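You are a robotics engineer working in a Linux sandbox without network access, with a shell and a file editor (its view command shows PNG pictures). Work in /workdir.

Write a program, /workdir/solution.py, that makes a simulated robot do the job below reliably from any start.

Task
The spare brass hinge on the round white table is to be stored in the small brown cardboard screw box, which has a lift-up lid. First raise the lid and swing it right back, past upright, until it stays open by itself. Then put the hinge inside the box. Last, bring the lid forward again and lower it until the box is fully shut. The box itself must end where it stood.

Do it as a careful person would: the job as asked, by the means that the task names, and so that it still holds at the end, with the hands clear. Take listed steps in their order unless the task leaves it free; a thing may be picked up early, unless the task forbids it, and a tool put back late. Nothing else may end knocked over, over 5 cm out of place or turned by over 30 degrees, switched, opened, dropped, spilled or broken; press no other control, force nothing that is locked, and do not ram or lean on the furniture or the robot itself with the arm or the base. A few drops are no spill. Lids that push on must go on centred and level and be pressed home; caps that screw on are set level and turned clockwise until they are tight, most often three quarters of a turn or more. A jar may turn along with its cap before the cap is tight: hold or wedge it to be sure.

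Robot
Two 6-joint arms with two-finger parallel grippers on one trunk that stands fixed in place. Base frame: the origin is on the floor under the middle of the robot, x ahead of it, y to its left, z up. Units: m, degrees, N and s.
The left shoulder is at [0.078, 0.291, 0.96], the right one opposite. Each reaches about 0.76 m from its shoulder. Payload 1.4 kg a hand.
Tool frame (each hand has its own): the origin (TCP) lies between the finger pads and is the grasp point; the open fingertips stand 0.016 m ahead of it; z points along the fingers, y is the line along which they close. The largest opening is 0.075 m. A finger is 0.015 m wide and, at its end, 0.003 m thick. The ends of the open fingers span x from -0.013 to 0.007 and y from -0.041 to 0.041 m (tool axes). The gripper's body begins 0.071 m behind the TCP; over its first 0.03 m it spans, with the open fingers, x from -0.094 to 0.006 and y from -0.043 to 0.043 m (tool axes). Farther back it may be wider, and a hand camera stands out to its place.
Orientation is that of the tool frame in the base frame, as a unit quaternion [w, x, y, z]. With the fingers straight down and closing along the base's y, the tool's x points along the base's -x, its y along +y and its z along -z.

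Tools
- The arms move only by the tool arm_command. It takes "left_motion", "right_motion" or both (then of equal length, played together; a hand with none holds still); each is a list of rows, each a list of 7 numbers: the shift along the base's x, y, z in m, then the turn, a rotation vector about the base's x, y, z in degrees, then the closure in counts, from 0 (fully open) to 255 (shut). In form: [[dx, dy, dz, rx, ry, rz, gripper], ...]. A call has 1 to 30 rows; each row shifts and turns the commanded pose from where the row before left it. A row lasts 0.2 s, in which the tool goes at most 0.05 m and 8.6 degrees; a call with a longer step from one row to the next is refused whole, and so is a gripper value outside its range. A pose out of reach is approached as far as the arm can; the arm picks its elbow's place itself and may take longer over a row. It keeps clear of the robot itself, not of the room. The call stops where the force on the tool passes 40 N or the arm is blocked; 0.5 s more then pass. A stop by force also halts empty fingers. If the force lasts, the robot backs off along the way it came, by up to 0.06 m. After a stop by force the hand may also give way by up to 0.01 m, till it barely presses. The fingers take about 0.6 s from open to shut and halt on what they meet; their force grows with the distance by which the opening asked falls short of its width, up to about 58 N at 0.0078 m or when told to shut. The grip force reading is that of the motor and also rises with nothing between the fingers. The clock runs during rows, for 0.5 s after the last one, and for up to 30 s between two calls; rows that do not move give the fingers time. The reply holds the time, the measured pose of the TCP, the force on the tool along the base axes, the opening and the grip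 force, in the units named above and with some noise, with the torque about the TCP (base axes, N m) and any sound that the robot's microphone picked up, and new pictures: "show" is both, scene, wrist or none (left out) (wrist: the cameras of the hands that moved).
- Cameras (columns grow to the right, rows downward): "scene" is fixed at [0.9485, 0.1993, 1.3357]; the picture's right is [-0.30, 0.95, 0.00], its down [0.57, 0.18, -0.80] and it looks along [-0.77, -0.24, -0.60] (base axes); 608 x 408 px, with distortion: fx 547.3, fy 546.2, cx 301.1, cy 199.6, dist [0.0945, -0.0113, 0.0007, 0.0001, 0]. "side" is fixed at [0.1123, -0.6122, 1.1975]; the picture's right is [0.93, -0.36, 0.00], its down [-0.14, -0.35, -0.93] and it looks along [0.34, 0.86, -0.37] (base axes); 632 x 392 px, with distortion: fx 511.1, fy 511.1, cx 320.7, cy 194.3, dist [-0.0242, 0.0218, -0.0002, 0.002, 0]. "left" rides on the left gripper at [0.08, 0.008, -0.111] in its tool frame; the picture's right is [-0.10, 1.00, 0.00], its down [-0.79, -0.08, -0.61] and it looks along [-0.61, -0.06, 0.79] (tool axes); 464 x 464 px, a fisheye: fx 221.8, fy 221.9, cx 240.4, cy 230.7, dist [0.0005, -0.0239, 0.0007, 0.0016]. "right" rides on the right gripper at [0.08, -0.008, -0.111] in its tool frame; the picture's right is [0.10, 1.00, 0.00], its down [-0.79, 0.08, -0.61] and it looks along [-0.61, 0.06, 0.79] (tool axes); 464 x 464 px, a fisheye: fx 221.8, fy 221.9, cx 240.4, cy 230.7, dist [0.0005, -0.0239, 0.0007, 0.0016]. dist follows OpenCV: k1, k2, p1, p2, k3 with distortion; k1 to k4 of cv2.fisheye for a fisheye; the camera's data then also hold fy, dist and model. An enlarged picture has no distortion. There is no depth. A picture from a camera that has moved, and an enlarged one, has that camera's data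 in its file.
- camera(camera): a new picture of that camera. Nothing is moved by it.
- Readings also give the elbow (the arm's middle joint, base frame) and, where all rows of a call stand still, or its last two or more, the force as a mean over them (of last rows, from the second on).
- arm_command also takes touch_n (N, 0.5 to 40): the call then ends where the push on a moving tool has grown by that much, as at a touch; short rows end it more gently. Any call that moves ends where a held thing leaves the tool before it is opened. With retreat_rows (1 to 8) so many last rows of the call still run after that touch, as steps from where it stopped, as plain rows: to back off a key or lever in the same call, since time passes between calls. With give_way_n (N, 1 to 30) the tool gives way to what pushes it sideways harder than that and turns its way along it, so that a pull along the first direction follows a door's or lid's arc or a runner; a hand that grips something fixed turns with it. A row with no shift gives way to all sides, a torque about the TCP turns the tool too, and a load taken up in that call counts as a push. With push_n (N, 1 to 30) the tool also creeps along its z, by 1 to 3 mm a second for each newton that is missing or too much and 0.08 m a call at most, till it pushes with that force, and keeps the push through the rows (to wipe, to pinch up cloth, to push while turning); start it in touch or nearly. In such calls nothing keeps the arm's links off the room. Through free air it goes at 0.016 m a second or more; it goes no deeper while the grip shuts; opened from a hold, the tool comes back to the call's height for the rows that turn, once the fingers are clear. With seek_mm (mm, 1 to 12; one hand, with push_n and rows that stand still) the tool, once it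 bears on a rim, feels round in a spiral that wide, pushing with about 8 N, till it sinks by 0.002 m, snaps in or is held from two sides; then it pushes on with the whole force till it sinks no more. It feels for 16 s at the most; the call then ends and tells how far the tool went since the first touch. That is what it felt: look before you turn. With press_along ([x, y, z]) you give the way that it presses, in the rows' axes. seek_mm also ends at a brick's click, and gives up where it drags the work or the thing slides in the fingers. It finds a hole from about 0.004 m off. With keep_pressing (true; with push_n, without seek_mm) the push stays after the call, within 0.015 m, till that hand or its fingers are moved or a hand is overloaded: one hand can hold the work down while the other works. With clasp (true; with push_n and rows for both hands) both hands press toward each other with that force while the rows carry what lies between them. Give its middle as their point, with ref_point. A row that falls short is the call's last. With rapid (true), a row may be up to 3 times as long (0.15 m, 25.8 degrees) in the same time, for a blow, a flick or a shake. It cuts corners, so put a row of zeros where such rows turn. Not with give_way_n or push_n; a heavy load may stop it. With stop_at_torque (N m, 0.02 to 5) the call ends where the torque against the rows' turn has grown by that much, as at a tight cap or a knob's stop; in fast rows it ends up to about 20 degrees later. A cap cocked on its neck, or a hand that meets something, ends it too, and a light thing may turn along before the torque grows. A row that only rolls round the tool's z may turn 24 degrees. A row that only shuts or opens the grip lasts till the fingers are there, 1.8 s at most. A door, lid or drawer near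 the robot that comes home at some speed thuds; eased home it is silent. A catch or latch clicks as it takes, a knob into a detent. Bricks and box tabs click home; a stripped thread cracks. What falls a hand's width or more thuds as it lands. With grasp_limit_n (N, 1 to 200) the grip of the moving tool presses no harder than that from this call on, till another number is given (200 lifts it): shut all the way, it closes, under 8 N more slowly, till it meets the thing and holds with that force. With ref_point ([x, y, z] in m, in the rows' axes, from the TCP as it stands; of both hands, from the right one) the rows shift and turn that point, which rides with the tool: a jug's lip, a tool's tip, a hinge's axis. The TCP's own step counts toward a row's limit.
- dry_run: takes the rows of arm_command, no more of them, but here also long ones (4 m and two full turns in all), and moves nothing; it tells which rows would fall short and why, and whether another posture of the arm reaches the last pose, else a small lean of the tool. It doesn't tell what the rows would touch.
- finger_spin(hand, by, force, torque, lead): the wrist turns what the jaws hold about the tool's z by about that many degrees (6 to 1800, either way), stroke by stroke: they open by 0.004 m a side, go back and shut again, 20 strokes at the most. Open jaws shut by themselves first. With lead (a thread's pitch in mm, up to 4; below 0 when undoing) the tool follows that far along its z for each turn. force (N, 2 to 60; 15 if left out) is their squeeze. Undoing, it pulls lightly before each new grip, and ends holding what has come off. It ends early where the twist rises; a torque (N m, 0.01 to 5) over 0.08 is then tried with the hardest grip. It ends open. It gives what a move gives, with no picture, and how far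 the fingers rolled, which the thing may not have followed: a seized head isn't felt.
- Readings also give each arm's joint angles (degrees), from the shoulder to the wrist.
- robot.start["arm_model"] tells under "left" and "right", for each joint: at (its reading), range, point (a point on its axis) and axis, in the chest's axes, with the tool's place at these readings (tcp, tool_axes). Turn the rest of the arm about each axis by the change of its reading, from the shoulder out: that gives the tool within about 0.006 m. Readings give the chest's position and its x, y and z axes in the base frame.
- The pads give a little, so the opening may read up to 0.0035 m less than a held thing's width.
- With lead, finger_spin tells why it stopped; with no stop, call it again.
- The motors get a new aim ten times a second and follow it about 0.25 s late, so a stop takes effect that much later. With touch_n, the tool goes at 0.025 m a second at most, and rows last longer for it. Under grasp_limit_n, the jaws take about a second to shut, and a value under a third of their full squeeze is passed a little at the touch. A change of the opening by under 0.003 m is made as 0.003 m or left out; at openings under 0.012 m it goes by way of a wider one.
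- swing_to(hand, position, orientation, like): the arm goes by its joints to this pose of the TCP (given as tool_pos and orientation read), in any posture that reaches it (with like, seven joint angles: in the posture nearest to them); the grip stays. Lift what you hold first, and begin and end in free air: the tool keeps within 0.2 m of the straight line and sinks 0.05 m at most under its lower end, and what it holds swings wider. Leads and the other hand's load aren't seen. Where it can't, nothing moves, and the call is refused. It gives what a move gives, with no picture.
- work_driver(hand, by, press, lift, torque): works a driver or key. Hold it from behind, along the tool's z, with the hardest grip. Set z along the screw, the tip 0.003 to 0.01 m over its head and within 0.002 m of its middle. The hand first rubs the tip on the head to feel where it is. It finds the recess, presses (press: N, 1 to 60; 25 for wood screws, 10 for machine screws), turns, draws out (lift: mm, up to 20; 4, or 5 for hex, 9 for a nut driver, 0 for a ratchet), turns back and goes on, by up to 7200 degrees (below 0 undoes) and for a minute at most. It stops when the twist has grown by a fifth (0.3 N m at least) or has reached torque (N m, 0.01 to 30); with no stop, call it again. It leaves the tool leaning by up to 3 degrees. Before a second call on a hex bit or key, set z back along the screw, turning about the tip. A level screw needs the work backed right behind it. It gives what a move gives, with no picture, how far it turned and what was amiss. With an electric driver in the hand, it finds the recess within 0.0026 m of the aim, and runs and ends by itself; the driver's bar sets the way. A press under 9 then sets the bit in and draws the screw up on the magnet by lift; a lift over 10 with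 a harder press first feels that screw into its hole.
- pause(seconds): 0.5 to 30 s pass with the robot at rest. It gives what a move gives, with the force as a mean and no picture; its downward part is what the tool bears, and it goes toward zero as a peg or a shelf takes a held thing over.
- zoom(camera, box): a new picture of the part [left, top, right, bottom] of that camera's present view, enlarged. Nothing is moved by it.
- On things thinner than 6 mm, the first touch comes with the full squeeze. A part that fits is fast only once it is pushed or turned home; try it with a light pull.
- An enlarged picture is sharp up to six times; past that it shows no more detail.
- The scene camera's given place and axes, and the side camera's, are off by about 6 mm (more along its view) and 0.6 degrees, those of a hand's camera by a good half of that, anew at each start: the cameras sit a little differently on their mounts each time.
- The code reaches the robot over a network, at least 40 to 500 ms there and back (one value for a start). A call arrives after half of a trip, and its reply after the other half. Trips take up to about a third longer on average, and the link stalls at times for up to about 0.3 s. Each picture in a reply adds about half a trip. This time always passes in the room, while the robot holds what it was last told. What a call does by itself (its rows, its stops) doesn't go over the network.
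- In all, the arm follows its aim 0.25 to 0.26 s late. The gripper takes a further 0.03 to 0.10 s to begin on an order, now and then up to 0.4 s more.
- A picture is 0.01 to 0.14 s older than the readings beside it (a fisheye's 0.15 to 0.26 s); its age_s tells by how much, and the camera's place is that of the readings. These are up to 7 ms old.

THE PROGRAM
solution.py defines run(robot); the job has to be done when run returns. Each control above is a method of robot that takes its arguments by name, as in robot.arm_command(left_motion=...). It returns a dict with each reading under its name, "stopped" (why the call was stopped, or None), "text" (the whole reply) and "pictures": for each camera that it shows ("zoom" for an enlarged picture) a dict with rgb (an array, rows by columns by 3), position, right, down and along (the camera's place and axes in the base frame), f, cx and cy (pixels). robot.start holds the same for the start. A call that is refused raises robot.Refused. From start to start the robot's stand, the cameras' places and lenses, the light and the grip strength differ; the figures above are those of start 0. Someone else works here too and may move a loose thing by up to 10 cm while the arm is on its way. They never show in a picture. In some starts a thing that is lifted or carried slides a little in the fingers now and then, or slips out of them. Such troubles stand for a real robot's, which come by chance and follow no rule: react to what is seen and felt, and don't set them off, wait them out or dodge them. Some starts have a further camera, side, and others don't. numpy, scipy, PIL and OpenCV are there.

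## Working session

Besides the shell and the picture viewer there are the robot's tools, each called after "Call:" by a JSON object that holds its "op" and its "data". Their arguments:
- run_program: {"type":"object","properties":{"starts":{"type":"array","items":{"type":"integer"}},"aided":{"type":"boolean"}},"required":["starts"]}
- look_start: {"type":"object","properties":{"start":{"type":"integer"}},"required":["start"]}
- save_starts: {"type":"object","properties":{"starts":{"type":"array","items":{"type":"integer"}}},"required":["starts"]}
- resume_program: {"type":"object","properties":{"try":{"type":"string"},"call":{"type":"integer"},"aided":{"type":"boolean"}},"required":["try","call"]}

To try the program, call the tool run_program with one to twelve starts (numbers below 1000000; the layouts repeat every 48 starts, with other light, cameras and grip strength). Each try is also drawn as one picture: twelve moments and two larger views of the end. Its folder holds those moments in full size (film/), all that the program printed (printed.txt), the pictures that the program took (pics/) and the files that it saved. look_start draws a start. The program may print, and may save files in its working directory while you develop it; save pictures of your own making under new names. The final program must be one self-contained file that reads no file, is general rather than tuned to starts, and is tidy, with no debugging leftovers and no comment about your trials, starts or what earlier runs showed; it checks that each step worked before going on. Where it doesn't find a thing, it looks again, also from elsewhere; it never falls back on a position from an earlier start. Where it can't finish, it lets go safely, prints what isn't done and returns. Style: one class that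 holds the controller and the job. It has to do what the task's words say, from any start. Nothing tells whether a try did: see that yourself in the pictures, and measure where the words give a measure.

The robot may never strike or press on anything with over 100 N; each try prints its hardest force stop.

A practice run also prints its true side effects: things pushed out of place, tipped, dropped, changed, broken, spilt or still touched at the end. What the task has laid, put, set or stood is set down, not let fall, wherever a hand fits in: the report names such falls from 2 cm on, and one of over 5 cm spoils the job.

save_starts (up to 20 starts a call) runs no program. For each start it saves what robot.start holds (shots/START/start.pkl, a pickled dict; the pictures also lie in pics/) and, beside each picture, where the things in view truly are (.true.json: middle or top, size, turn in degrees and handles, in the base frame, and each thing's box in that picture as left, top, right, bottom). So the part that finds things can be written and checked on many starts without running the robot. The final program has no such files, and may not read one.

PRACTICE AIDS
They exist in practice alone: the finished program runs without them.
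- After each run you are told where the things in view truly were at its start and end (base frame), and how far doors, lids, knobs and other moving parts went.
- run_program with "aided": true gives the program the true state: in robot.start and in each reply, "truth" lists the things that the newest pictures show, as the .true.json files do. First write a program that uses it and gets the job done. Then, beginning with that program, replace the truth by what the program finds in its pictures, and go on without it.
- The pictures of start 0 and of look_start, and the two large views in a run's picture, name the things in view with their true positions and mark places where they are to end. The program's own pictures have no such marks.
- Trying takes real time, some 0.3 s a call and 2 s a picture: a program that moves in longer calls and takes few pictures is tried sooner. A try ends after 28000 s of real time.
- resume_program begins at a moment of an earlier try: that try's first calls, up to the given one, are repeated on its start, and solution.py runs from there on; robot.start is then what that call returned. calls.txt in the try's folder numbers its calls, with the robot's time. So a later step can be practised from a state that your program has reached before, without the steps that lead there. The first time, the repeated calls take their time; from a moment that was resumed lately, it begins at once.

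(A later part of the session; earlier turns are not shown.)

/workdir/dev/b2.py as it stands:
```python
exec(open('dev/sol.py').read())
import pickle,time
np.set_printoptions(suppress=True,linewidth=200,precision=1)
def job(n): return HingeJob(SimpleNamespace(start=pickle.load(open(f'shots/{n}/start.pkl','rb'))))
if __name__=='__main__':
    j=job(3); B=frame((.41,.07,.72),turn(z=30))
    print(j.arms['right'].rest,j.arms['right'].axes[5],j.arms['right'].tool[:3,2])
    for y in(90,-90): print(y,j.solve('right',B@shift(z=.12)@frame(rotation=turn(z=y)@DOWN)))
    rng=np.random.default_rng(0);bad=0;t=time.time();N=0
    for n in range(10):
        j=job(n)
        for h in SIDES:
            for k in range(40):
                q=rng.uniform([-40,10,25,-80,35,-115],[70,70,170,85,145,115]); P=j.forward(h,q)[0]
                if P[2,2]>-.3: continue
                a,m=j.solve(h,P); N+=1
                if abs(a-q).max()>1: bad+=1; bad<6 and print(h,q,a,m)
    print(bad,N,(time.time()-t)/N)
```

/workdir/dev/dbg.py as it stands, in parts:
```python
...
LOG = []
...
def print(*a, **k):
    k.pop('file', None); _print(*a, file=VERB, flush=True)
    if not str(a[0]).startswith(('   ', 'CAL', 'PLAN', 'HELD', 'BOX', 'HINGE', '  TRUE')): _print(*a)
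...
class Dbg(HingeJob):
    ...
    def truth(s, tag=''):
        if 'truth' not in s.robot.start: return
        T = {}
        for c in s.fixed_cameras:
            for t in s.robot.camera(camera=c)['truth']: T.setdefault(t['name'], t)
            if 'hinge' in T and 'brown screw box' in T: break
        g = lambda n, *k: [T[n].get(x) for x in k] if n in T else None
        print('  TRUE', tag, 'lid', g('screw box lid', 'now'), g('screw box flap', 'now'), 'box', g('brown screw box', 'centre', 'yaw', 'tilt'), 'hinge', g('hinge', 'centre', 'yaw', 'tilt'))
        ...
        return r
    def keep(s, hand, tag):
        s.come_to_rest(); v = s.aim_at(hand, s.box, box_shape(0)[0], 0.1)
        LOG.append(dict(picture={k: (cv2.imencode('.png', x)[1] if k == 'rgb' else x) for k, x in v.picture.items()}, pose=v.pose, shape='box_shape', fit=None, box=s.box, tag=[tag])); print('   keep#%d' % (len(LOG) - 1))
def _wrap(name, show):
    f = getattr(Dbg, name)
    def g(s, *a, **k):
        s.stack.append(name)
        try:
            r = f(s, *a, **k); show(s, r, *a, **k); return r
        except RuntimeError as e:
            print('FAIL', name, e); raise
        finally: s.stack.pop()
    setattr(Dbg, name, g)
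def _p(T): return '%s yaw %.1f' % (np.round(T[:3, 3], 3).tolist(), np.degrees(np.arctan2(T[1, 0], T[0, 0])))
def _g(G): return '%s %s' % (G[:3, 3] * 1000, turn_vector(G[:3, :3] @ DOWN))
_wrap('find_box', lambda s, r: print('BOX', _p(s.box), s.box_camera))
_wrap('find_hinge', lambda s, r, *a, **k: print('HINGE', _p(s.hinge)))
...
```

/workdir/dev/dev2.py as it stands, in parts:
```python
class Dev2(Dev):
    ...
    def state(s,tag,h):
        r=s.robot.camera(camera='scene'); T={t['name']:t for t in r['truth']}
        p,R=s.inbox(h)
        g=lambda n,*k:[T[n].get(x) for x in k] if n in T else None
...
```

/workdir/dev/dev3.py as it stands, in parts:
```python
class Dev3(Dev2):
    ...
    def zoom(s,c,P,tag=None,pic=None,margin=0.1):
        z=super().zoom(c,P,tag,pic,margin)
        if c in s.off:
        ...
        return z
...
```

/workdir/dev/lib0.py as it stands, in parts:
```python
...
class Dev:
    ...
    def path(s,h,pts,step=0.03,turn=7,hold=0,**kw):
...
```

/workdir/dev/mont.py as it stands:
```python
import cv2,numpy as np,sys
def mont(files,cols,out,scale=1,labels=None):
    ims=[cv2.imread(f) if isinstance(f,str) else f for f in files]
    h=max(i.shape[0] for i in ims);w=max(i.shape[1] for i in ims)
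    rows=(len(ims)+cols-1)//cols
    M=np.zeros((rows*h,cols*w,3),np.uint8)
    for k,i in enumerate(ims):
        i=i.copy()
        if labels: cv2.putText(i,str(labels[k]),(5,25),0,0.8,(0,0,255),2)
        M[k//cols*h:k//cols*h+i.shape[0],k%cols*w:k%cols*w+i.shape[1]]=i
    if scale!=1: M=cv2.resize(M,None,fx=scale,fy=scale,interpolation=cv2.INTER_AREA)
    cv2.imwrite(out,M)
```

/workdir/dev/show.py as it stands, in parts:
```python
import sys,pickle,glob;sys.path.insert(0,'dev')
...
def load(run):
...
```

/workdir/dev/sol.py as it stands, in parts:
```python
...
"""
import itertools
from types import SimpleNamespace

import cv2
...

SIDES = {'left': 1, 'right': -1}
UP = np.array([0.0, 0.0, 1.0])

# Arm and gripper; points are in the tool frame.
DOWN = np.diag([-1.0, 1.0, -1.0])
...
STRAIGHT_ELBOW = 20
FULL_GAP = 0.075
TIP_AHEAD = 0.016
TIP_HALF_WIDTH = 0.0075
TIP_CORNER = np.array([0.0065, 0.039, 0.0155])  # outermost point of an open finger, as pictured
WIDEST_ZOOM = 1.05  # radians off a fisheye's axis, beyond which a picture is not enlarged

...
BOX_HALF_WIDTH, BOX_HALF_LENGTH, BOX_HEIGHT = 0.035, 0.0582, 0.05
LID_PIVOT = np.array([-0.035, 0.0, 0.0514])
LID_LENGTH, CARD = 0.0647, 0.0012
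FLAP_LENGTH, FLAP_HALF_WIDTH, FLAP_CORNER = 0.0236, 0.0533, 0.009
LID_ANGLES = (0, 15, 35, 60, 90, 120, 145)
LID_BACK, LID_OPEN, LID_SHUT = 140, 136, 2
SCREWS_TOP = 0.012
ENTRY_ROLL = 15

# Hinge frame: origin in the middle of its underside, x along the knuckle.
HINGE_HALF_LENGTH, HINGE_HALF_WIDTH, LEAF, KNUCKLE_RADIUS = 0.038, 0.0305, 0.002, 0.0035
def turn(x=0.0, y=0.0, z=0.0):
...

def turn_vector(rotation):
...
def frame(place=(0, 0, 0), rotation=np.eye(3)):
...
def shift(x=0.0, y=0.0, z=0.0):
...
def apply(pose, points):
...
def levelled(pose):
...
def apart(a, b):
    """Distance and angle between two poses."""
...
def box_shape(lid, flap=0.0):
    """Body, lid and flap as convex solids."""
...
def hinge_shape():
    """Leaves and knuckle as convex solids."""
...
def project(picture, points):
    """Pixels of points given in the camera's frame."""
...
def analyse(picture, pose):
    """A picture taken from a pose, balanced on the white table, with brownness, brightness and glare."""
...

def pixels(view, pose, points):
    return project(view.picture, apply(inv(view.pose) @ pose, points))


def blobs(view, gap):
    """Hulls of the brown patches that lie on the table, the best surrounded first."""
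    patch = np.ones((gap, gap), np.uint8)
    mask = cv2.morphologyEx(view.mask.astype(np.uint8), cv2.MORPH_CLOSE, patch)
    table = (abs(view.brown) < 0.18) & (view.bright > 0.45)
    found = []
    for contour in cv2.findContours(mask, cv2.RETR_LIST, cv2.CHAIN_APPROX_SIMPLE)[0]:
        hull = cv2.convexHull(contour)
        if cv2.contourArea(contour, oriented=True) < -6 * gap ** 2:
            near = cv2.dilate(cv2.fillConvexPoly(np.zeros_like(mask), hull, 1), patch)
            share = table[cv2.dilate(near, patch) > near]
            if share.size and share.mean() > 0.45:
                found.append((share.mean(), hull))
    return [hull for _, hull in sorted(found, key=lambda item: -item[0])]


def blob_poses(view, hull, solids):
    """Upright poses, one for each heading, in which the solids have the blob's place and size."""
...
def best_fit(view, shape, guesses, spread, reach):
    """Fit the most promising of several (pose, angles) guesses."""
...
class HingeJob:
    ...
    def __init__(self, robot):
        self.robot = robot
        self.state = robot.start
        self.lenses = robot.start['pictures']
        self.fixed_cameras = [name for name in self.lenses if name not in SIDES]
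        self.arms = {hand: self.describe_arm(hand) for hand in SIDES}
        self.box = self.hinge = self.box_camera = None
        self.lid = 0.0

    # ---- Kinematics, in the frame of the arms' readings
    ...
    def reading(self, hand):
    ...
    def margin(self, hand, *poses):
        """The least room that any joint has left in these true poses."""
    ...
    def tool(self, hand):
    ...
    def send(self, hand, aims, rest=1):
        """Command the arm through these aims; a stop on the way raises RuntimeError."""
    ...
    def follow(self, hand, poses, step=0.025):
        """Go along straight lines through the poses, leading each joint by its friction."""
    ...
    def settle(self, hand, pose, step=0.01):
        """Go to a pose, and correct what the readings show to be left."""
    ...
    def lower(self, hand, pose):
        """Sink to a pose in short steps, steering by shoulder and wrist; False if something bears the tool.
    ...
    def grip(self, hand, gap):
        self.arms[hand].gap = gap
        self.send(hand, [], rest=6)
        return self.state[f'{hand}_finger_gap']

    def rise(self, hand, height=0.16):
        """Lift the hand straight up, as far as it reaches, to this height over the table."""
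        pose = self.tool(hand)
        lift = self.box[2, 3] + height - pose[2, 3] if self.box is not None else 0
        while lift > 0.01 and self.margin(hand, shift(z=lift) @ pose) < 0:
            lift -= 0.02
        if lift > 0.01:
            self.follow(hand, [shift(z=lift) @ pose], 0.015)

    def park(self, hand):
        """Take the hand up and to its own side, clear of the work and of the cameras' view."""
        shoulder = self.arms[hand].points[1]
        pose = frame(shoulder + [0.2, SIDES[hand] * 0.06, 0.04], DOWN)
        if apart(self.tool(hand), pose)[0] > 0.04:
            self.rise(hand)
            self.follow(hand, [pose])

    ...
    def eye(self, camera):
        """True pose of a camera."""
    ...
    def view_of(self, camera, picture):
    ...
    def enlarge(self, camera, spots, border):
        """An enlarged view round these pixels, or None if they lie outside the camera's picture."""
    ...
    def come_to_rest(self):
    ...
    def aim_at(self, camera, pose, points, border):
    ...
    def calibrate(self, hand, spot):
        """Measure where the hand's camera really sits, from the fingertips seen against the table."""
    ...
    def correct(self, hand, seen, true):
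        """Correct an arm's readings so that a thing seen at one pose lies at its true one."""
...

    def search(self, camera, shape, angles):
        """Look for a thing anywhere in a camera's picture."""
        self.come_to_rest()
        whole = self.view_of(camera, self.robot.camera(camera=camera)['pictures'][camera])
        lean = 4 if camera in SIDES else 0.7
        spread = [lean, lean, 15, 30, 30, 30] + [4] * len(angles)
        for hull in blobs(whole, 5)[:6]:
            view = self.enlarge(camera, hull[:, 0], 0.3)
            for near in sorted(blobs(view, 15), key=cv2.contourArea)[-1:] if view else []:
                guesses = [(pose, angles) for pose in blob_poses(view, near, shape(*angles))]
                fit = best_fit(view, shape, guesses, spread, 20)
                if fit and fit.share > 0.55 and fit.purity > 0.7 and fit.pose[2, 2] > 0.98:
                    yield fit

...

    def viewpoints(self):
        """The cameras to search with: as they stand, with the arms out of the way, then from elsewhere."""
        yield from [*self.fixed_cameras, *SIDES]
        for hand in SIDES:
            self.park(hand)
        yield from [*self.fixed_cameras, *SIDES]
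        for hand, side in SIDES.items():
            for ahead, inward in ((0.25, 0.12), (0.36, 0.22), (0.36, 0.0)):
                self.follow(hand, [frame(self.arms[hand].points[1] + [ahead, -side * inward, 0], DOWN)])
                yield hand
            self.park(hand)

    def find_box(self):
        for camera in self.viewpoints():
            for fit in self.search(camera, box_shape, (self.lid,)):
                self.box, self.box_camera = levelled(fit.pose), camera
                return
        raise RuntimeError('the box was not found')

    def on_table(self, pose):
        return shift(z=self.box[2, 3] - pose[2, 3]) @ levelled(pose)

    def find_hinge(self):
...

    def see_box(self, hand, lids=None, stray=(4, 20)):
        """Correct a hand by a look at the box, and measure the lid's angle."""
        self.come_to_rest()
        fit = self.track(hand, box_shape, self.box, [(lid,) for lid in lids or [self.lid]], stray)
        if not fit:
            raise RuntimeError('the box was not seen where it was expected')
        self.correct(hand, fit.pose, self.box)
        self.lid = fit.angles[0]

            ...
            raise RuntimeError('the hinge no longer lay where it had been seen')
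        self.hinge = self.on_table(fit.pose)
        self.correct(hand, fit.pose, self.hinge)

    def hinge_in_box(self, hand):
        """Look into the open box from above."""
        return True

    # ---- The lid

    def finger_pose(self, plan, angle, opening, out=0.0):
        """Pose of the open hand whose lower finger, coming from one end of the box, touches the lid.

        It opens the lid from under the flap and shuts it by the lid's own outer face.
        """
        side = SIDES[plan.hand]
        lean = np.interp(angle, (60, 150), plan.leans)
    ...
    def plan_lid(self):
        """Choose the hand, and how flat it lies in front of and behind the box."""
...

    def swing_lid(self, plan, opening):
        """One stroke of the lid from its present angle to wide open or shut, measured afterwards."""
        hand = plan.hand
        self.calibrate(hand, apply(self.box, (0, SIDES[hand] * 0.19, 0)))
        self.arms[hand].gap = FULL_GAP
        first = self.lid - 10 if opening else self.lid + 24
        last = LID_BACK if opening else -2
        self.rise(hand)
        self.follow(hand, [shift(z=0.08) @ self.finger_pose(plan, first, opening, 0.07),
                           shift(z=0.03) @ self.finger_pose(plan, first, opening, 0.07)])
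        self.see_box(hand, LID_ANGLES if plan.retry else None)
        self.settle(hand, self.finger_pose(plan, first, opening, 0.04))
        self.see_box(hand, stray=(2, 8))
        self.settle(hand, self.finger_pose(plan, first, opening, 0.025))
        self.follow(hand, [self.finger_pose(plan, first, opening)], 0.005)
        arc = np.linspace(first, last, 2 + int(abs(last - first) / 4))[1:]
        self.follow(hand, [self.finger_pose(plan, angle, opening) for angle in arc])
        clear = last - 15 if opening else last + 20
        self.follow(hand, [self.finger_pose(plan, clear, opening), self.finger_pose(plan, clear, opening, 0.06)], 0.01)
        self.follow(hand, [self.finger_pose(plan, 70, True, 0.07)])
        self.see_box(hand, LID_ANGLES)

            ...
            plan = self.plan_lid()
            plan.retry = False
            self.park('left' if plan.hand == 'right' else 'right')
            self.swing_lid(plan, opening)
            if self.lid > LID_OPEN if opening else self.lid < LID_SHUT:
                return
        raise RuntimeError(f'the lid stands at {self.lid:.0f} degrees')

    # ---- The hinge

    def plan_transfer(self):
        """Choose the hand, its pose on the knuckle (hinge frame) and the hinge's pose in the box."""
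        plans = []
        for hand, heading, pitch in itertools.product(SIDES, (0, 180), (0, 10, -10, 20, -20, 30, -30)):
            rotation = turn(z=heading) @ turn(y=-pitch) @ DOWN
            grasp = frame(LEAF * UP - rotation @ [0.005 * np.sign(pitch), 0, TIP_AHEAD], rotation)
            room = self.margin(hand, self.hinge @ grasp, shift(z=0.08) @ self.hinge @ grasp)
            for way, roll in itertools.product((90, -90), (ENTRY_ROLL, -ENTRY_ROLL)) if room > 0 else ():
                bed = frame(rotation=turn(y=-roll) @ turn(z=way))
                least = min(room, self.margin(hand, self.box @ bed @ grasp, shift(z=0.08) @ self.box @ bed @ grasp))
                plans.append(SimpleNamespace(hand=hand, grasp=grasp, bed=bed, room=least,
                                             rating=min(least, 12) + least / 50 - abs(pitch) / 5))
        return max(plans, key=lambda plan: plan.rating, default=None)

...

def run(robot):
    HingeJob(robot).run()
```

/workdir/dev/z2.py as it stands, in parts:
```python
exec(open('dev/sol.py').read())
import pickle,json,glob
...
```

View /workdir/runs/017_start3/film.png

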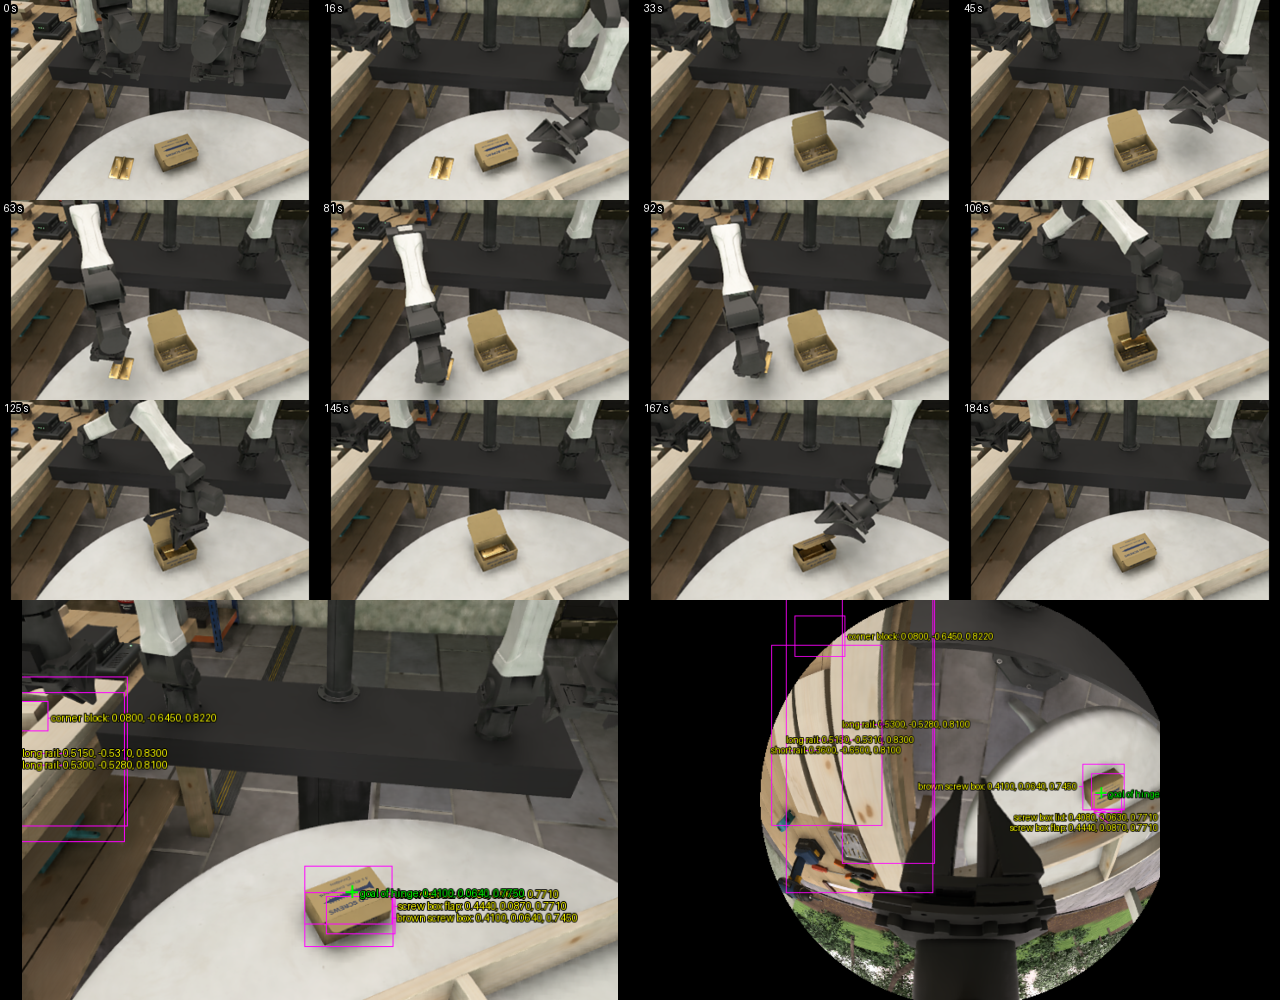

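```bash
cd /workdir; python3 dev/show.py 3 0.9 017:4,10,11,12,13,14
```

```text
(no output)
```

View /workdir/pics/m0.png

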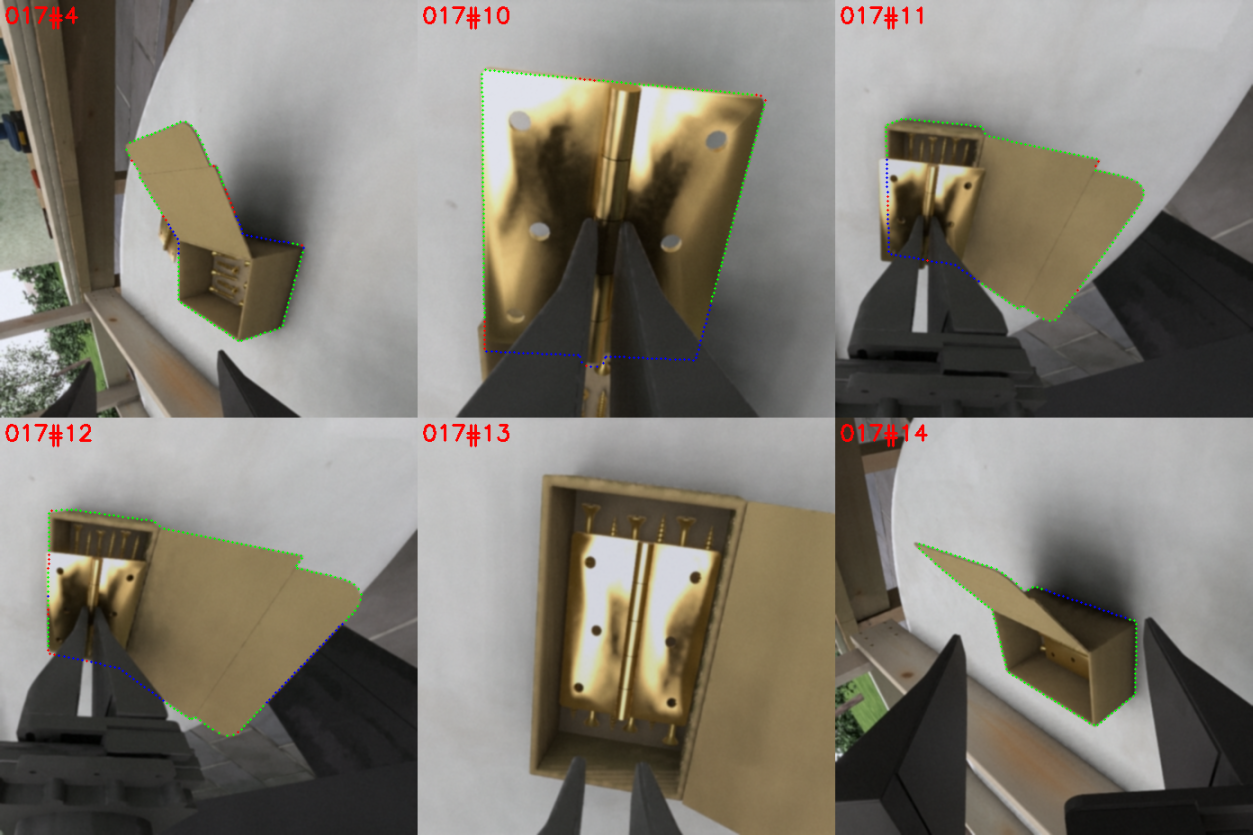

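```bash
cd /workdir; cat > dev/r1.py <<'E'
import sys;sys.path.insert(0,'dev')
from b2 import *
rng=np.random.default_rng(1)
for n,(b,f,h) in enumerate([((.46,.07),30,(.52,-.0895)),((.375,-.205),-15,(.305,-.36)),((.36,.02),30,(.42,-.14)),((.41,.07),30,(.47,-.09))]):
    j=job(n); j.box=frame((*b,.72),turn(z=f)); out=[]
    for k in range(30):
        a=rng.uniform(0,2*np.pi); r=rng.uniform(.05,.1); p=np.array(h)+r*np.array([np.cos(a),np.sin(a)])
        j.hinge=frame((*p,.72),turn(z=rng.uniform(0,180))); P=j.plan_transfer()
        out.append('X%.2f'%p[0] if P is None or P.room<2 else '%s%d'%(P.hand[0],round(np.degrees(np.arccos(-P.grasp[2,2]))/10)))
    print(n,' '.join(out))
E
time python3 dev/r1.py; grep -h "truly, at the end" -r runs/007_start*/ 2>/dev/null | head -0; cat runs/007_start6/printed.txt | tail -5
```

```text
0 r0 r3 r0 X0.61 r1 r0 l3 r2 X0.60 r2 r0 r1 r2 X0.60 r0 r0 l3 r1 r3 r1 r0 r0 r2 r2 X0.58 r3 r0 r2 r1 r3
1 r0 r0 r0 r0 r0 r0 r0 r0 r0 r0 r0 r0 r0 r0 r0 r0 r0 r0 r0 r0 r0 r0 r0 r0 r0 r0 r0 r0 r0 r0
2 r0 r0 r0 r0 r0 r0 r0 r0 r0 r0 r0 r0 r0 r0 r0 r0 r0 r0 r0 r0 r0 r0 r0 r0 r0 r0 r0 r0 r0 r0
3 r2 r1 r1 r2 r0 r0 r0 r1 r0 r0 r0 r0 r2 r0 r0 r0 r1 r2 r0 r1 r0 r0 r0 r0 r1 r0 r2 r1 r2 r0
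real	1m9.873s
user	1m9.402s
sys	0m0.079s
```

```bash
cd /workdir; python3 - <<'E'
s=open('dev/sol.py').read()
def rep(a,b,new):
    global s
    i=s.index(a); j=s.index(b,i); s=s[:i]+new+s[j:]
s=s.replace('''UP = np.array([0.0, 0.0, 1.0])
''','''UP = np.array([0.0, 0.0, 1.0])
ATTEMPTS = 6
''')
s=s.replace('''FULL_GAP = 0.075
''','''FULL_GAP, PICK_GAP, RELEASE_GAP = 0.075, 0.028, 0.013
''')
s=s.replace('''WIDEST_ZOOM =''','''HAND_BULK = [(x, side * y, z) for side in (1, -1) for x, y, z in (
    (0, 0.018, 0.016), (0, 0.03, -0.03), (0.006, 0.043, -0.071), (-0.045, 0.043, -0.071),
    (-0.094, 0.043, -0.071), (0.09, 0.02, -0.095))]
WIDEST_ZOOM =''')
s=s.replace('''        self.box = self.hinge = self.box_camera = None
        self.lid = 0.0
''','''        self.box = self.hinge = self.transfer = None
        self.lid, self.box_known = 0.0, False
        self.first_sight = None
''')
rep("def pixels(view","def blobs(",'''def pixels(view, pose, points):
    return project(view.picture, apply(inv(view.pose) @ pose, points))


def blacked_out(view, points):
    """The view without what lies at or behind a convex thing with these corners."""
    rgb = view.picture['rgb'].copy()
    hull = cv2.convexHull(pixels(view, np.eye(4), points).astype(np.int32))
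    cv2.polylines(cv2.fillConvexPoly(rgb, hull, (0, 0, 0)), [hull], True, (0, 0, 0), 7)
    return analyse({**view.picture, 'rgb': rgb}, view.pose)


''')
rep("    def rise(self","    def park(",'''    def holding(self, hand):
        return self.arms[hand].gap == 0 and self.state[f'{hand}_finger_gap'] > 0.002

    def rise(self, hand, height=0.16):
        """Lift the hand straight up, as far as it reaches, to this height over the table."""
        pose = self.tool(hand)
        lift = self.box[2, 3] + height - pose[2, 3] if self.box is not None else 0
        while lift > 0.01 and self.margin(hand, shift(z=lift) @ pose) < 0:
            lift -= 0.02
        if lift > 0.01:
            self.follow(hand, [shift(z=lift) @ pose], 0.015)

    def withdraw(self, hand):
        """Draw a hand that is down at the work back along its fingers, and up."""
        if self.box is not None and self.tool(hand)[2, 3] < self.box[2, 3] + 0.14:
            self.follow(hand, [self.tool(hand) @ shift(z=-0.055)], 0.008)
            self.rise(hand)

''')
rep("    def search(self","    def viewpoints(",'''    def search(self, camera, shape, choices=((),)):
        """Look for a thing anywhere in a camera's picture; choices are guesses at its own angles."""
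        self.come_to_rest()
        whole = self.view_of(camera, self.robot.camera(camera=camera)['pictures'][camera])
        lean = 4 if camera in SIDES else 0.7
        spread = [lean, lean, 15, 30, 30, 30] + [10] * len(choices[0])
        for hull in blobs(whole, 5)[:6]:
            view = self.enlarge(camera, hull[:, 0], 0.3)
            for near in sorted(blobs(view, 15), key=cv2.contourArea)[-1:] if view else []:
                guesses = [(pose, angles) for angles in choices for pose in blob_poses(view, near, shape(*angles))]
                fit = best_fit(view, shape, guesses, spread, 20)
                if fit and fit.share > 0.55 and fit.purity > 0.7 and fit.pose[2, 2] > 0.98:
                    yield fit

    def track(self, camera, shape, pose, choices=((),), stray=(4, 20), hidden=None):
        """Look for a thing near a pose, which may be off by about stray (degrees, millimetres)."""
        self.come_to_rest()
        corners = np.concatenate([solid for angles in choices for solid in shape(*angles)])
        view = self.aim_at(camera, pose, corners, 0.1 + stray[1] / 100)
        if view is None:
            return None
        if hidden is not None:
            view = blacked_out(view, hidden)
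        reach = 2 * int(stray[1] / 1000 * view.picture['f'] / norm(pose[:3, 3] - view.pose[:3, 3]) + 1)
        spread = [stray[0]] * 3 + [stray[1]] * 3 + [20] * len(choices[0])
        fit = best_fit(view, shape, [(pose, angles) for angles in choices], spread, reach)
        return fit if fit and fit.share > 0.35 and fit.purity > 0.65 else None

''')
rep("    def find_box(self","    def on_table(",'''    def find_box(self):
        lids = LID_ANGLES if self.first_sight else [0]
        for camera in self.viewpoints():
            for fit in self.search(camera, box_shape, [(lid,) for lid in lids]):
                self.box, self.lid, self.box_known = levelled(fit.pose), fit.angles[0], True
                self.first_sight = self.first_sight or (camera, fit.pose)
                return
        raise RuntimeError('the box was not found')

''')
rep("    def see_box(self","    # ---- The lid",'''    def see_box(self, hand, lids=None, stray=(4, 20), hidden=None):
        """Correct a hand by a look at the box, and measure the lid's angle."""
        fit = self.track(hand, box_shape, self.box, [(lid,) for lid in lids or [self.lid]], stray, hidden)
        self.box_known = bool(fit)
        if not fit:
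            raise RuntimeError('the box was not seen where it was expected')
        self.correct(hand, fit.pose, self.box)
        self.lid = fit.angles[0]

    def see_hinge(self, hand, stray=(4, 20)):
        """Follow the hinge by a look from a hand, and correct that hand's height and tilt by it."""
        fit = self.track(hand, hinge_shape, self.hinge, stray=stray)
        if not fit or fit.pose[2, 2] < 0.98 or apart(fit.pose, self.hinge)[1] > 3 * stray[0]:
            raise RuntimeError('the hinge no longer lay where it had been seen')
        self.hinge = self.on_table(fit.pose)
        self.correct(hand, fit.pose, self.hinge)

    def brass_in_box(self, plan):
        """The share of the box's floor that broad brass covers, seen from above; screws are too narrow."""
        hand = plan.hand
        self.rise(hand)
        self.follow(hand, [self.box @ shift(z=0.12) @ levelled(plan.bed) @ plan.grasp])
        self.see_box(hand)
        view = self.aim_at(hand, self.box, box_shape(0)[0], 0.1)
        x, y = np.meshgrid(np.arange(-28, 29), np.arange(-48, 49))
        floor = np.column_stack([x.ravel() / 1000, y.ravel() / 1000, np.full(x.size, SCREWS_TOP)])
        spots = pixels(view, self.box, floor).T[::-1]
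        brown, bright = (map_coordinates(layer, spots, order=1).reshape(x.shape) for layer in (view.brown, view.bright))
        brass = ((brown > 0.5) | (bright > 0.8)).astype(np.uint8)
        return cv2.morphologyEx(brass, cv2.MORPH_OPEN, np.ones((9, 9), np.uint8)).mean()

''')
rep("    def swing_lid(self","    # ---- The hinge",'''    def swing_lid(self, opening):
        """One stroke of the lid from its present angle to wide open or shut, measured afterwards."""
        plan = self.plan_lid()
        hand = plan.hand
        self.park(OTHER[hand])
        self.calibrate(hand, apply(self.box, (0, SIDES[hand] * 0.19, 0)))
        self.arms[hand].gap = FULL_GAP
        first = self.lid - 10 if opening else self.lid + 24
        last = LID_BACK if opening else -2
        self.rise(hand)
        self.follow(hand, [shift(z=0.08) @ self.finger_pose(plan, first, opening, 0.07),
                           shift(z=0.03) @ self.finger_pose(plan, first, opening, 0.07)])
        self.see_box(hand)
        self.settle(hand, self.finger_pose(plan, first, opening, 0.04))
        self.see_box(hand, stray=(2, 8))
        self.settle(hand, self.finger_pose(plan, first, opening, 0.025))
        self.box_known = False
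        self.follow(hand, [self.finger_pose(plan, first, opening)], 0.005)
        arc = np.linspace(first, last, 2 + int(abs(last - first) / 4))[1:]
        self.follow(hand, [self.finger_pose(plan, angle, opening) for angle in arc])
        clear = last - 15 if opening else last + 20
        self.follow(hand, [self.finger_pose(plan, clear, opening), self.finger_pose(plan, clear, opening, 0.06)], 0.01)
        self.follow(hand, [self.finger_pose(plan, 70, True, 0.07)])
        self.see_box(hand, LID_ANGLES)
        if self.lid < LID_OPEN if opening else self.lid > LID_SHUT:
            raise RuntimeError(f'the lid stood at {self.lid:.0f} degrees')

''')
rep("    def plan_transfer(self","def run(robot)",'''    def clearance(self, pose):
        """How far the hand in this pose keeps from the box and its open lid."""
        x, y, z = apply(inv(self.box) @ pose, HAND_BULK).T
        top = BOX_HEIGHT + np.maximum(LID_PIVOT[0] - x, 0) * np.tan(np.radians(180 - LID_OPEN))
        back = LID_PIVOT[0] - LID_LENGTH - FLAP_LENGTH
        return np.max([abs(y) - BOX_HALF_LENGTH, x - BOX_HALF_WIDTH, back - x, z - top], 0).min()

    def plan_transfer(self):
        """Choose the hand, its pose on the knuckle (hinge frame) and the hinge's pose in the box."""
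        plans = []
        for hand, heading, pitch in itertools.product(SIDES, (0, 180), (0, 10, -10, 20, -20, 30, -30)):
            rotation = turn(z=heading) @ turn(y=-pitch) @ DOWN
            grasp = frame(LEAF * UP - rotation @ [0.005 * np.sign(pitch), 0, TIP_AHEAD], rotation)
            room = self.margin(hand, self.hinge @ grasp, shift(z=0.08) @ self.hinge @ grasp)
            drawback = abs(pitch) / 5 + 1000 * max(0.015 - self.clearance(self.hinge @ grasp), 0)
            for way, roll in itertools.product((90, -90), (ENTRY_ROLL, -ENTRY_ROLL)) if room > 0 else ():
                bed = frame(rotation=turn(y=-roll) @ turn(z=way))
                least = min(room, self.margin(hand, self.box @ bed @ grasp, shift(z=0.08) @ self.box @ bed @ grasp))
                if least > 0:
                    plans.append(SimpleNamespace(hand=hand, grasp=grasp, bed=bed, room=least,
                                                 rating=min(least, 12) + least / 50 - drawback))
        return max(plans, key=lambda plan: plan.rating, default=None)

    def see_grasp(self, plan):
        """Measure how the hinge sits in the hand."""
        fit = self.track(plan.hand, hinge_shape, self.tool(plan.hand) @ inv(plan.held), stray=(3, 6))
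        if not self.holding(plan.hand):
            raise RuntimeError('the hand was empty')
        if not fit:
            raise RuntimeError('the hinge did not sit well in the hand')
        plan.held = inv(fit.pose) @ self.tool(plan.hand)

    def pick_hinge(self, plan):
        hand = plan.hand
        self.calibrate(hand, self.hinge[:3, 3])
        self.rise(hand)
        self.arms[hand].gap = PICK_GAP
        self.follow(hand, [self.hinge @ plan.grasp @ shift(z=-0.10)])
        for height, stray in ((0.05, (4, 20)), (0.02, (2, 8))):
            self.see_hinge(hand, stray)
            self.follow(hand, [shift(z=height) @ self.hinge @ plan.grasp], 0.01)
        self.see_hinge(hand, (2, 8))
        self.lower(hand, shift(z=-0.006) @ self.hinge @ plan.grasp)
        self.grip(hand, 0)
        plan.held, plan.source = plan.grasp, self.reading(hand)
        self.transfer = plan
        self.follow(hand, [shift(z=0.04) @ self.hinge @ plan.grasp], 0.008)
        self.see_grasp(plan)

    def put_hinge(self, plan):
        """The hinge is almost as wide as the box, so it goes in tilted, low edge first."""
        hand = plan.hand

        def over_box(height, toward_high_edge=0.0, along=0.0):
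            return self.box @ shift(-toward_high_edge * np.sign(plan.bed[0, 2]), along, height) @ plan.bed @ plan.held

        droop = HINGE_HALF_WIDTH * abs(plan.bed[0, 2])
        clear = BOX_HEIGHT + droop
        beside = 0.12 * np.sign(apply(inv(self.box), self.tool(hand)[:3, 3])[1])
        self.follow(hand, [over_box(clear + 0.015, along=beside)], 0.015)
        self.see_grasp(plan)
        for height, stray in ((0.03, (4, 20)), (0.012, (1.5, 5))):
            self.follow(hand, [over_box(clear + height, 0.003)], 0.01)
            self.see_box(hand, None, stray, apply(self.tool(hand) @ inv(plan.held), np.concatenate(hinge_shape())))
        for height, offset in ((BOX_HEIGHT + 0.002, 0.003), (BOX_HEIGHT - droop - 0.006, -0.002)):
            if not self.lower(hand, over_box(height, offset)):
                raise RuntimeError("the hinge caught on the box's rim")
        self.lower(hand, over_box(SCREWS_TOP + droop, 0.001))
        self.grip(hand, RELEASE_GAP)
        self.withdraw(hand)

    def store_hinge(self):
        if self.transfer and self.brass_in_box(self.transfer) > BRASS_SHARE:
            return
        self.transfer = None
        self.find_hinge()
        plan = self.plan_transfer()
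        if plan is None:
            raise RuntimeError('the hinge lay out of reach')
        self.park(OTHER[plan.hand])
        self.pick_hinge(plan)
        self.put_hinge(plan)
        if self.brass_in_box(plan) < BRASS_SHARE:
            raise RuntimeError('the hinge was not seen in the box')

    # ---- The job

    def let_go(self):
        """Lay a hinge that is still held back where it was taken, and draw both hands away."""
        for hand, arm in self.arms.items():
            self.come_to_rest()
            if self.holding(hand):
                source = frame(self.transfer.source[:3, 3] + arm.offset, arm.twist @ self.transfer.source[:3, :3])
                self.rise(hand, 0.11)
                self.follow(hand, [shift(z=0.08) @ source, shift(z=0.02) @ source], 0.015)
                self.lower(hand, source)
                self.transfer = None
            if arm.gap == 0:
                self.grip(hand, RELEASE_GAP)
            self.withdraw(hand)

    def persist(self, step):
        """Try a step until it has worked; tells whether it did."""
        for _ in range(ATTEMPTS):
            try:
                if not self.box_known:
                    self.find_box()
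                step()
                return True
            except (RuntimeError, self.robot.Refused) as mishap:
                print(f'Setback: {mishap}.')
            with suppress(RuntimeError, self.robot.Refused):
                self.let_go()
        return False

    def clear_up(self):
        for hand in SIDES:
            self.park(hand)
        camera, home = self.first_sight
        fit = self.track(camera, box_shape, home, [(0,)], (8, 20)) if camera not in SIDES else None
        if fit:
            print('END', np.round(apart(fit.pose, home), 4).tolist(), fit.angles)

    def run(self):
        steps = [('opening the lid', lambda: self.swing_lid(opening=True)),
                 ('putting the hinge into the box', self.store_hinge),
                 ('shutting the lid', lambda: self.swing_lid(opening=False)),
                 ('checking where the box stands', self.clear_up)]
        while steps and self.persist(steps[0][1]):
            steps.pop(0)
        print('Not done: ' + ', '.join(name for name, _ in steps) if steps else 'The hinge is in the shut box.')


''')
s=s.replace("SIDES = {'left': 1, 'right': -1}\n","SIDES = {'left': 1, 'right': -1}\nOTHER = {'left': 'right', 'right': 'left'}\n")
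s=s.replace("import itertools\n","import itertools\nfrom contextlib import suppress\n")
s=s.replace("ENTRY_ROLL = 15\n","ENTRY_ROLL = 15\nBRASS_SHARE = 0.25\n")
s=s.replace('''        self.send(hand, [], rest=6)
        return self.state[f'{hand}_finger_gap']
''','''        self.send(hand, [], rest=6)
''')
open('dev/sol.py','w').write(s)
d=open('dev/dbg.py').read()
i=d.index("    def keep(s"); j=d.index("def _wrap(")
d=d[:i]+'''    def aim_at(s, *a):
        v = super().aim_at(*a); s.lastview = v; return v
    def keep(s, tag):
        v = s.lastview
        LOG.append(dict(picture={k: (cv2.imencode('.png', x)[1] if k == 'rgb' else x) for k, x in v.picture.items()}, pose=v.pose, shape='box_shape', fit=None, box=s.box, tag=[tag])); print('   keep#%d' % (len(LOG) - 1))
    def pick_hinge(s, plan):
        if EMPTY and not hasattr(s, 'emptied'):
            s.emptied = 1; s.calibrate(plan.hand, s.hinge[:3, 3]); s.brass_in_box(plan)
        super().pick_hinge(plan)
EMPTY = True
'''+d[j:]
d=d.replace("print('FAIL', name, e)","print('   FAIL', name, e)")
i=d.index("_wrap('find_box'"); j=d.index("def run(robot)")
d=d[:i]+'''_wrap('find_box', lambda s, r: print('BOX', _p(s.box), s.lid, s.first_sight[0]))
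_wrap('find_hinge', lambda s, r, *a, **k: print('HINGE', _p(s.hinge)))
_wrap('calibrate', lambda s, r, h, *a: print('CAL', h, s.arms[h].mount_error * 1000))
_wrap('plan_lid', lambda s, r: print('PLAN', r))
_wrap('plan_transfer', lambda s, r: print('PLAN', r and (r.hand, _g(r.grasp), turn_vector(r.bed), round(r.room))))
_wrap('swing_lid', lambda s, r, *a, **k: (print('LID', round(s.lid, 1)), s.truth()))
_wrap('see_grasp', lambda s, r, p: print('HELD', _g(p.held), s.state[p.hand + '_finger_gap']))
_wrap('pick_hinge', lambda s, r, *a: s.truth('picked'))
_wrap('put_hinge', lambda s, r, p, *a: s.truth('put'))
_wrap('brass_in_box', lambda s, r, p: (print('BRASS', round(r, 2)), s.keep('inside' if s.transfer else 'empty')))
_wrap('let_go', lambda s, r: s.truth('let go'))
'''+d[j:]
open('dev/dbg.py','w').write(d)
E
cat dev/sol.py dev/dbg.py > solution.py; python3 -m pyflakes dev/sol.py 2>/dev/null; python3 -c "import ast;ast.parse(open('solution.py').read())"
```

```text
(no output)
```

Call:
{"op": "run_program", "data": {"starts": [0,1,2], "aided": true}}

```text
start 0: the program ran to its end; ended at 23 s after 22 calls; force stops 0; side effects: none; picture: runs/018_start0/film.png
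truly, at the start (base frame, m): screw box lid middle [0.458, 0.069, 0.771], turned to -0.0 degrees (shut 0.0, open 150.0); hinge middle [0.52, -0.076, 0.723], turned 90.0 degrees; brown screw box middle [0.46, 0.07, 0.745], turned 120.0 degrees; screw box flap middle [0.496, 0.091, 0.77], turned to 4.0 degrees (shut 90.0, open 0.0)
truly, at the end (base frame, m): screw box lid middle [0.458, 0.069, 0.771], turned to -0.0 degrees (shut 0.0, open 150.0); hinge middle [0.52, -0.076, 0.723], turned 90.0 degrees; brown screw box middle [0.46, 0.07, 0.745], turned 120.0 degrees; screw box flap middle [0.496, 0.091, 0.77], turned to 4.0 degrees (shut 90.0, open 0.0); corner block middle [0.13, -0.645, 0.822], turned 98.0 degrees; short rail middle [0.41, -0.65, 0.81], turned -179.0 degrees; long rail middle [0.565, -0.531, 0.83], turned 180.0 degrees; long rail middle [0.58, -0.528, 0.81], turned -180.0 degrees; corner block middle [0.055, -0.65, 0.822], turned 85.0 degrees
truly, parts that move: screw box lid turns from 0 (shut) to 150 (open) degrees: -0 at the start, -0 to -0 on the way, -0 at the end; screw box flap turns from 90 (shut) to 0 (open) degrees: 4 at the start, 4 to 4 on the way, 4 at the end
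Setback: the left camera did not show its fingertips clearly.
Setback: the left camera did not show its fingertips clearly.
Setback: the left camera did not show its fingertips clearly.
Setback: the left camera did not show its fingertips clearly.
Setback: the left camera did not show its fingertips clearly.
Setback: the left camera did not show its fingertips clearly.
Not done: opening the lid, putting the hinge into the box, shutting the lid, checking where the box stands

start 1: the program ran to its end; ended at 39 s after 26 calls; force stops 0; side effects: none; picture: runs/018_start1/film.png
truly, at the start (base frame, m): screw box lid middle [0.372, -0.204, 0.771], turned to -0.0 degrees (shut 0.0, open 150.0); hinge middle [0.314, -0.351, 0.723], turned 45.0 degrees; brown screw box middle [0.375, -0.205, 0.745], turned 75.0 degrees; screw box flap middle [0.415, -0.216, 0.77], turned to 4.0 degrees (shut 90.0, open 0.0)
truly, at the end (base frame, m): screw box lid middle [0.315, -0.19, 0.791], turned to 141.9 degrees (shut 0.0, open 150.0); hinge middle [0.314, -0.351, 0.723], turned 45.0 degrees; brown screw box middle [0.374, -0.205, 0.745], turned 76.0 degrees; screw box flap middle [0.282, -0.182, 0.818], turned to 2.3 degrees (shut 90.0, open 0.0); wood screw middle [0.375, -0.179, 0.727], turned -106.0 degrees; wood screw middle [0.357, -0.171, 0.727], turned -103.0 degrees; wood screw middle [0.386, -0.178, 0.727], turned 76.0 degrees; wood screw middle [0.366, -0.176, 0.727], turned 76.0 degrees; wood screw middle [0.404, -0.186, 0.727], turned 76.0 degrees; wood screw middle [0.382, -0.234, 0.727], turned -106.0 degrees; wood screw middle [0.343, -0.225, 0.727], turned -106.0 degrees; wood screw middle [0.361, -0.232, 0.727], turned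 -106.0 degrees; wood screw middle [0.372, -0.232, 0.727], turned 76.0 degrees; wood screw middle [0.352, -0.229, 0.727], turned 76.0 degrees; wood screw middle [0.391, -0.239, 0.727], turned 75.0 degrees; mud kitchen frame middle [0.741, -0.287, 0.72], turned 76.0 degrees
truly, parts that move: screw box lid turns from 0 (shut) to 150 (open) degrees: -0 at the start, -0 to 141.9 on the way, 141.9 at the end; screw box flap turns from 90 (shut) to 0 (open) degrees: 4 at the start, 2.3 to 4 on the way, 2.3 at the end
LID 142.3
ge
    self.find_hinge()
    ~~~~~~~~~~~~~~~^^
  File "solution.py", line 897, in g
    r = f(s, *a, **k); show(s, r, *a, **k); return r
  File "solution.py", line 613, in find_hinge
    for fit in self.search(camera, hinge_shape, ()):
               ~~~~~~~~~~~^^^^^^^^^^^^^^^^^^^^^^^^^
  File "solution.py", line 564, in search
    spread = [lean, lean, 15, 30, 30, 30] + [10] * len(choices[0])
                                                       ~~~~~~~^^^
IndexError: tuple index out of range

start 2: the program ran to its end; ended at 24 s after 22 calls; force stops 0; side effects: none; picture: runs/018_start2/film.png
truly, at the start (base frame, m): screw box lid middle [0.358, 0.019, 0.771], turned to -0.0 degrees (shut 0.0, open 150.0); hinge middle [0.42, -0.126, 0.723], turned 90.0 degrees; brown screw box middle [0.36, 0.02, 0.745], turned 120.0 degrees; screw box flap middle [0.396, 0.041, 0.77], turned to 4.0 degrees (shut 90.0, open 0.0)
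truly, at the end (base frame, m): screw box lid middle [0.358, 0.019, 0.771], turned to -0.0 degrees (shut 0.0, open 150.0); hinge middle [0.42, -0.126, 0.723], turned 90.0 degrees; brown screw box middle [0.36, 0.02, 0.745], turned 120.0 degrees; screw box flap middle [0.396, 0.041, 0.77], turned to 4.0 degrees (shut 90.0, open 0.0); long rail middle [0.465, -0.581, 0.83], turned 180.0 degrees; long rail middle [0.48, -0.578, 0.81], turned -180.0 degrees; short rail middle [0.31, -0.7, 0.81], turned -179.0 degrees
truly, parts that move: screw box lid turns from 0 (shut) to 150 (open) degrees: -0 at the start, -0 to -0 on the way, -0 at the end; screw box flap turns from 90 (shut) to 0 (open) degrees: 4 at the start, 4 to 4 on the way, 4 at the end
Setback: the left camera did not show its fingertips clearly.
Setback: the left camera did not show its fingertips clearly.
Setback: the left camera did not show its fingertips clearly.
Setback: the left camera did not show its fingertips clearly.
Setback: the left camera did not show its fingertips clearly.
Setback: the left camera did not show its fingertips clearly.
Not done: opening the lid, putting the hinge into the box, shutting the lid, checking where the box stands
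```

```bash
cd /workdir; for n in 0 2; do head -14 runs/018_start$n/verbose.txt | cut -c1-200; done; python3 - <<'E'
import sys,glob;sys.path.insert(0,'dev')
import cv2
from mont import mont
ims=[];lab=[]
for n in (0,2):
    for f in sorted(glob.glob(f'runs/018_start{n}/pics/*zoom.png'))[:3]: ims.append(cv2.imread(f)); lab.append(f[5:16]+f[-12:-9])
mont(ims,3,'pics/m0.png',.6,lab)
E
```

```text
   fit#0 box n=88 share 0.56 purity 0.91 [-21.2]
BOX [0.28, -0.24, 0.341] yaw 89.7 -21.215700268937262 scene
PLAN namespace(hand='left', leans=(70, 68))
   go r t=5 [-107.1    3.8  659.1] err [-1.8 -1.3 -1.8] [0.1 0.5 0.1] lag [-0.2  0.4 -0.5  0.1 -0.2 -0.1] Fz -0.4 gap 0.075
   FAIL calibrate the left camera did not show its fingertips clearly
   FAIL swing_lid the left camera did not show its fingertips clearly
Setback: the left camera did not show its fingertips clearly.
  TRUE let go lid [-0.0] [4.0] box [[0.46, 0.07, 0.745], 120.0, 0] hinge [[0.52, -0.076, 0.723], 90.0, 0]
PLAN namespace(hand='left', leans=(70, 68))
   FAIL calibrate the left camera did not show its fingertips clearly
   FAIL swing_lid the left camera did not show its fingertips clearly
Setback: the left camera did not show its fingertips clearly.
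  TRUE let go lid [-0.0] [4.0] box [[0.46, 0.07, 0.745], 120.0, 0] hinge [[0.52, -0.076, 0.723], 90.0, 0]
PLAN namespace(hand='left', leans=(70, 68))
   fit#0 box n=101 share 0.62 purity 0.94 [-2.7]
BOX [0.192, -0.027, 0.055] yaw 90.1 -2.666738760605635 scene
PLAN namespace(hand='left', leans=(70, 68))
   go r t=5 [-323.4  -84.9  945.1] err [-3.   1.2  0.3] [-0.1  0.5 -0.1] lag [ 0.2 -0.2  0.2 -0.2 -0.1  0.1] Fz 0.8 gap 0.075
   FAIL calibrate the left camera did not show its fingertips clearly
   FAIL swing_lid the left camera did not show its fingertips clearly
Setback: the left camera did not show its fingertips clearly.
  TRUE let go lid [-0.0] [4.0] box [[0.36, 0.02, 0.745], 120.0, 0] hinge [[0.42, -0.126, 0.723], 90.0, 0]
PLAN namespace(hand='left', leans=(70, 68))
   FAIL calibrate the left camera did not show its fingertips clearly
   FAIL swing_lid the left camera did not show its fingertips clearly
Setback: the left camera did not show its fingertips clearly.
  TRUE let go lid [-0.0] [4.0] box [[0.36, 0.02, 0.745], 120.0, 0] hinge [[0.42, -0.126, 0.723], 90.0, 0]
PLAN namespace(hand='left', leans=(70, 68))
```

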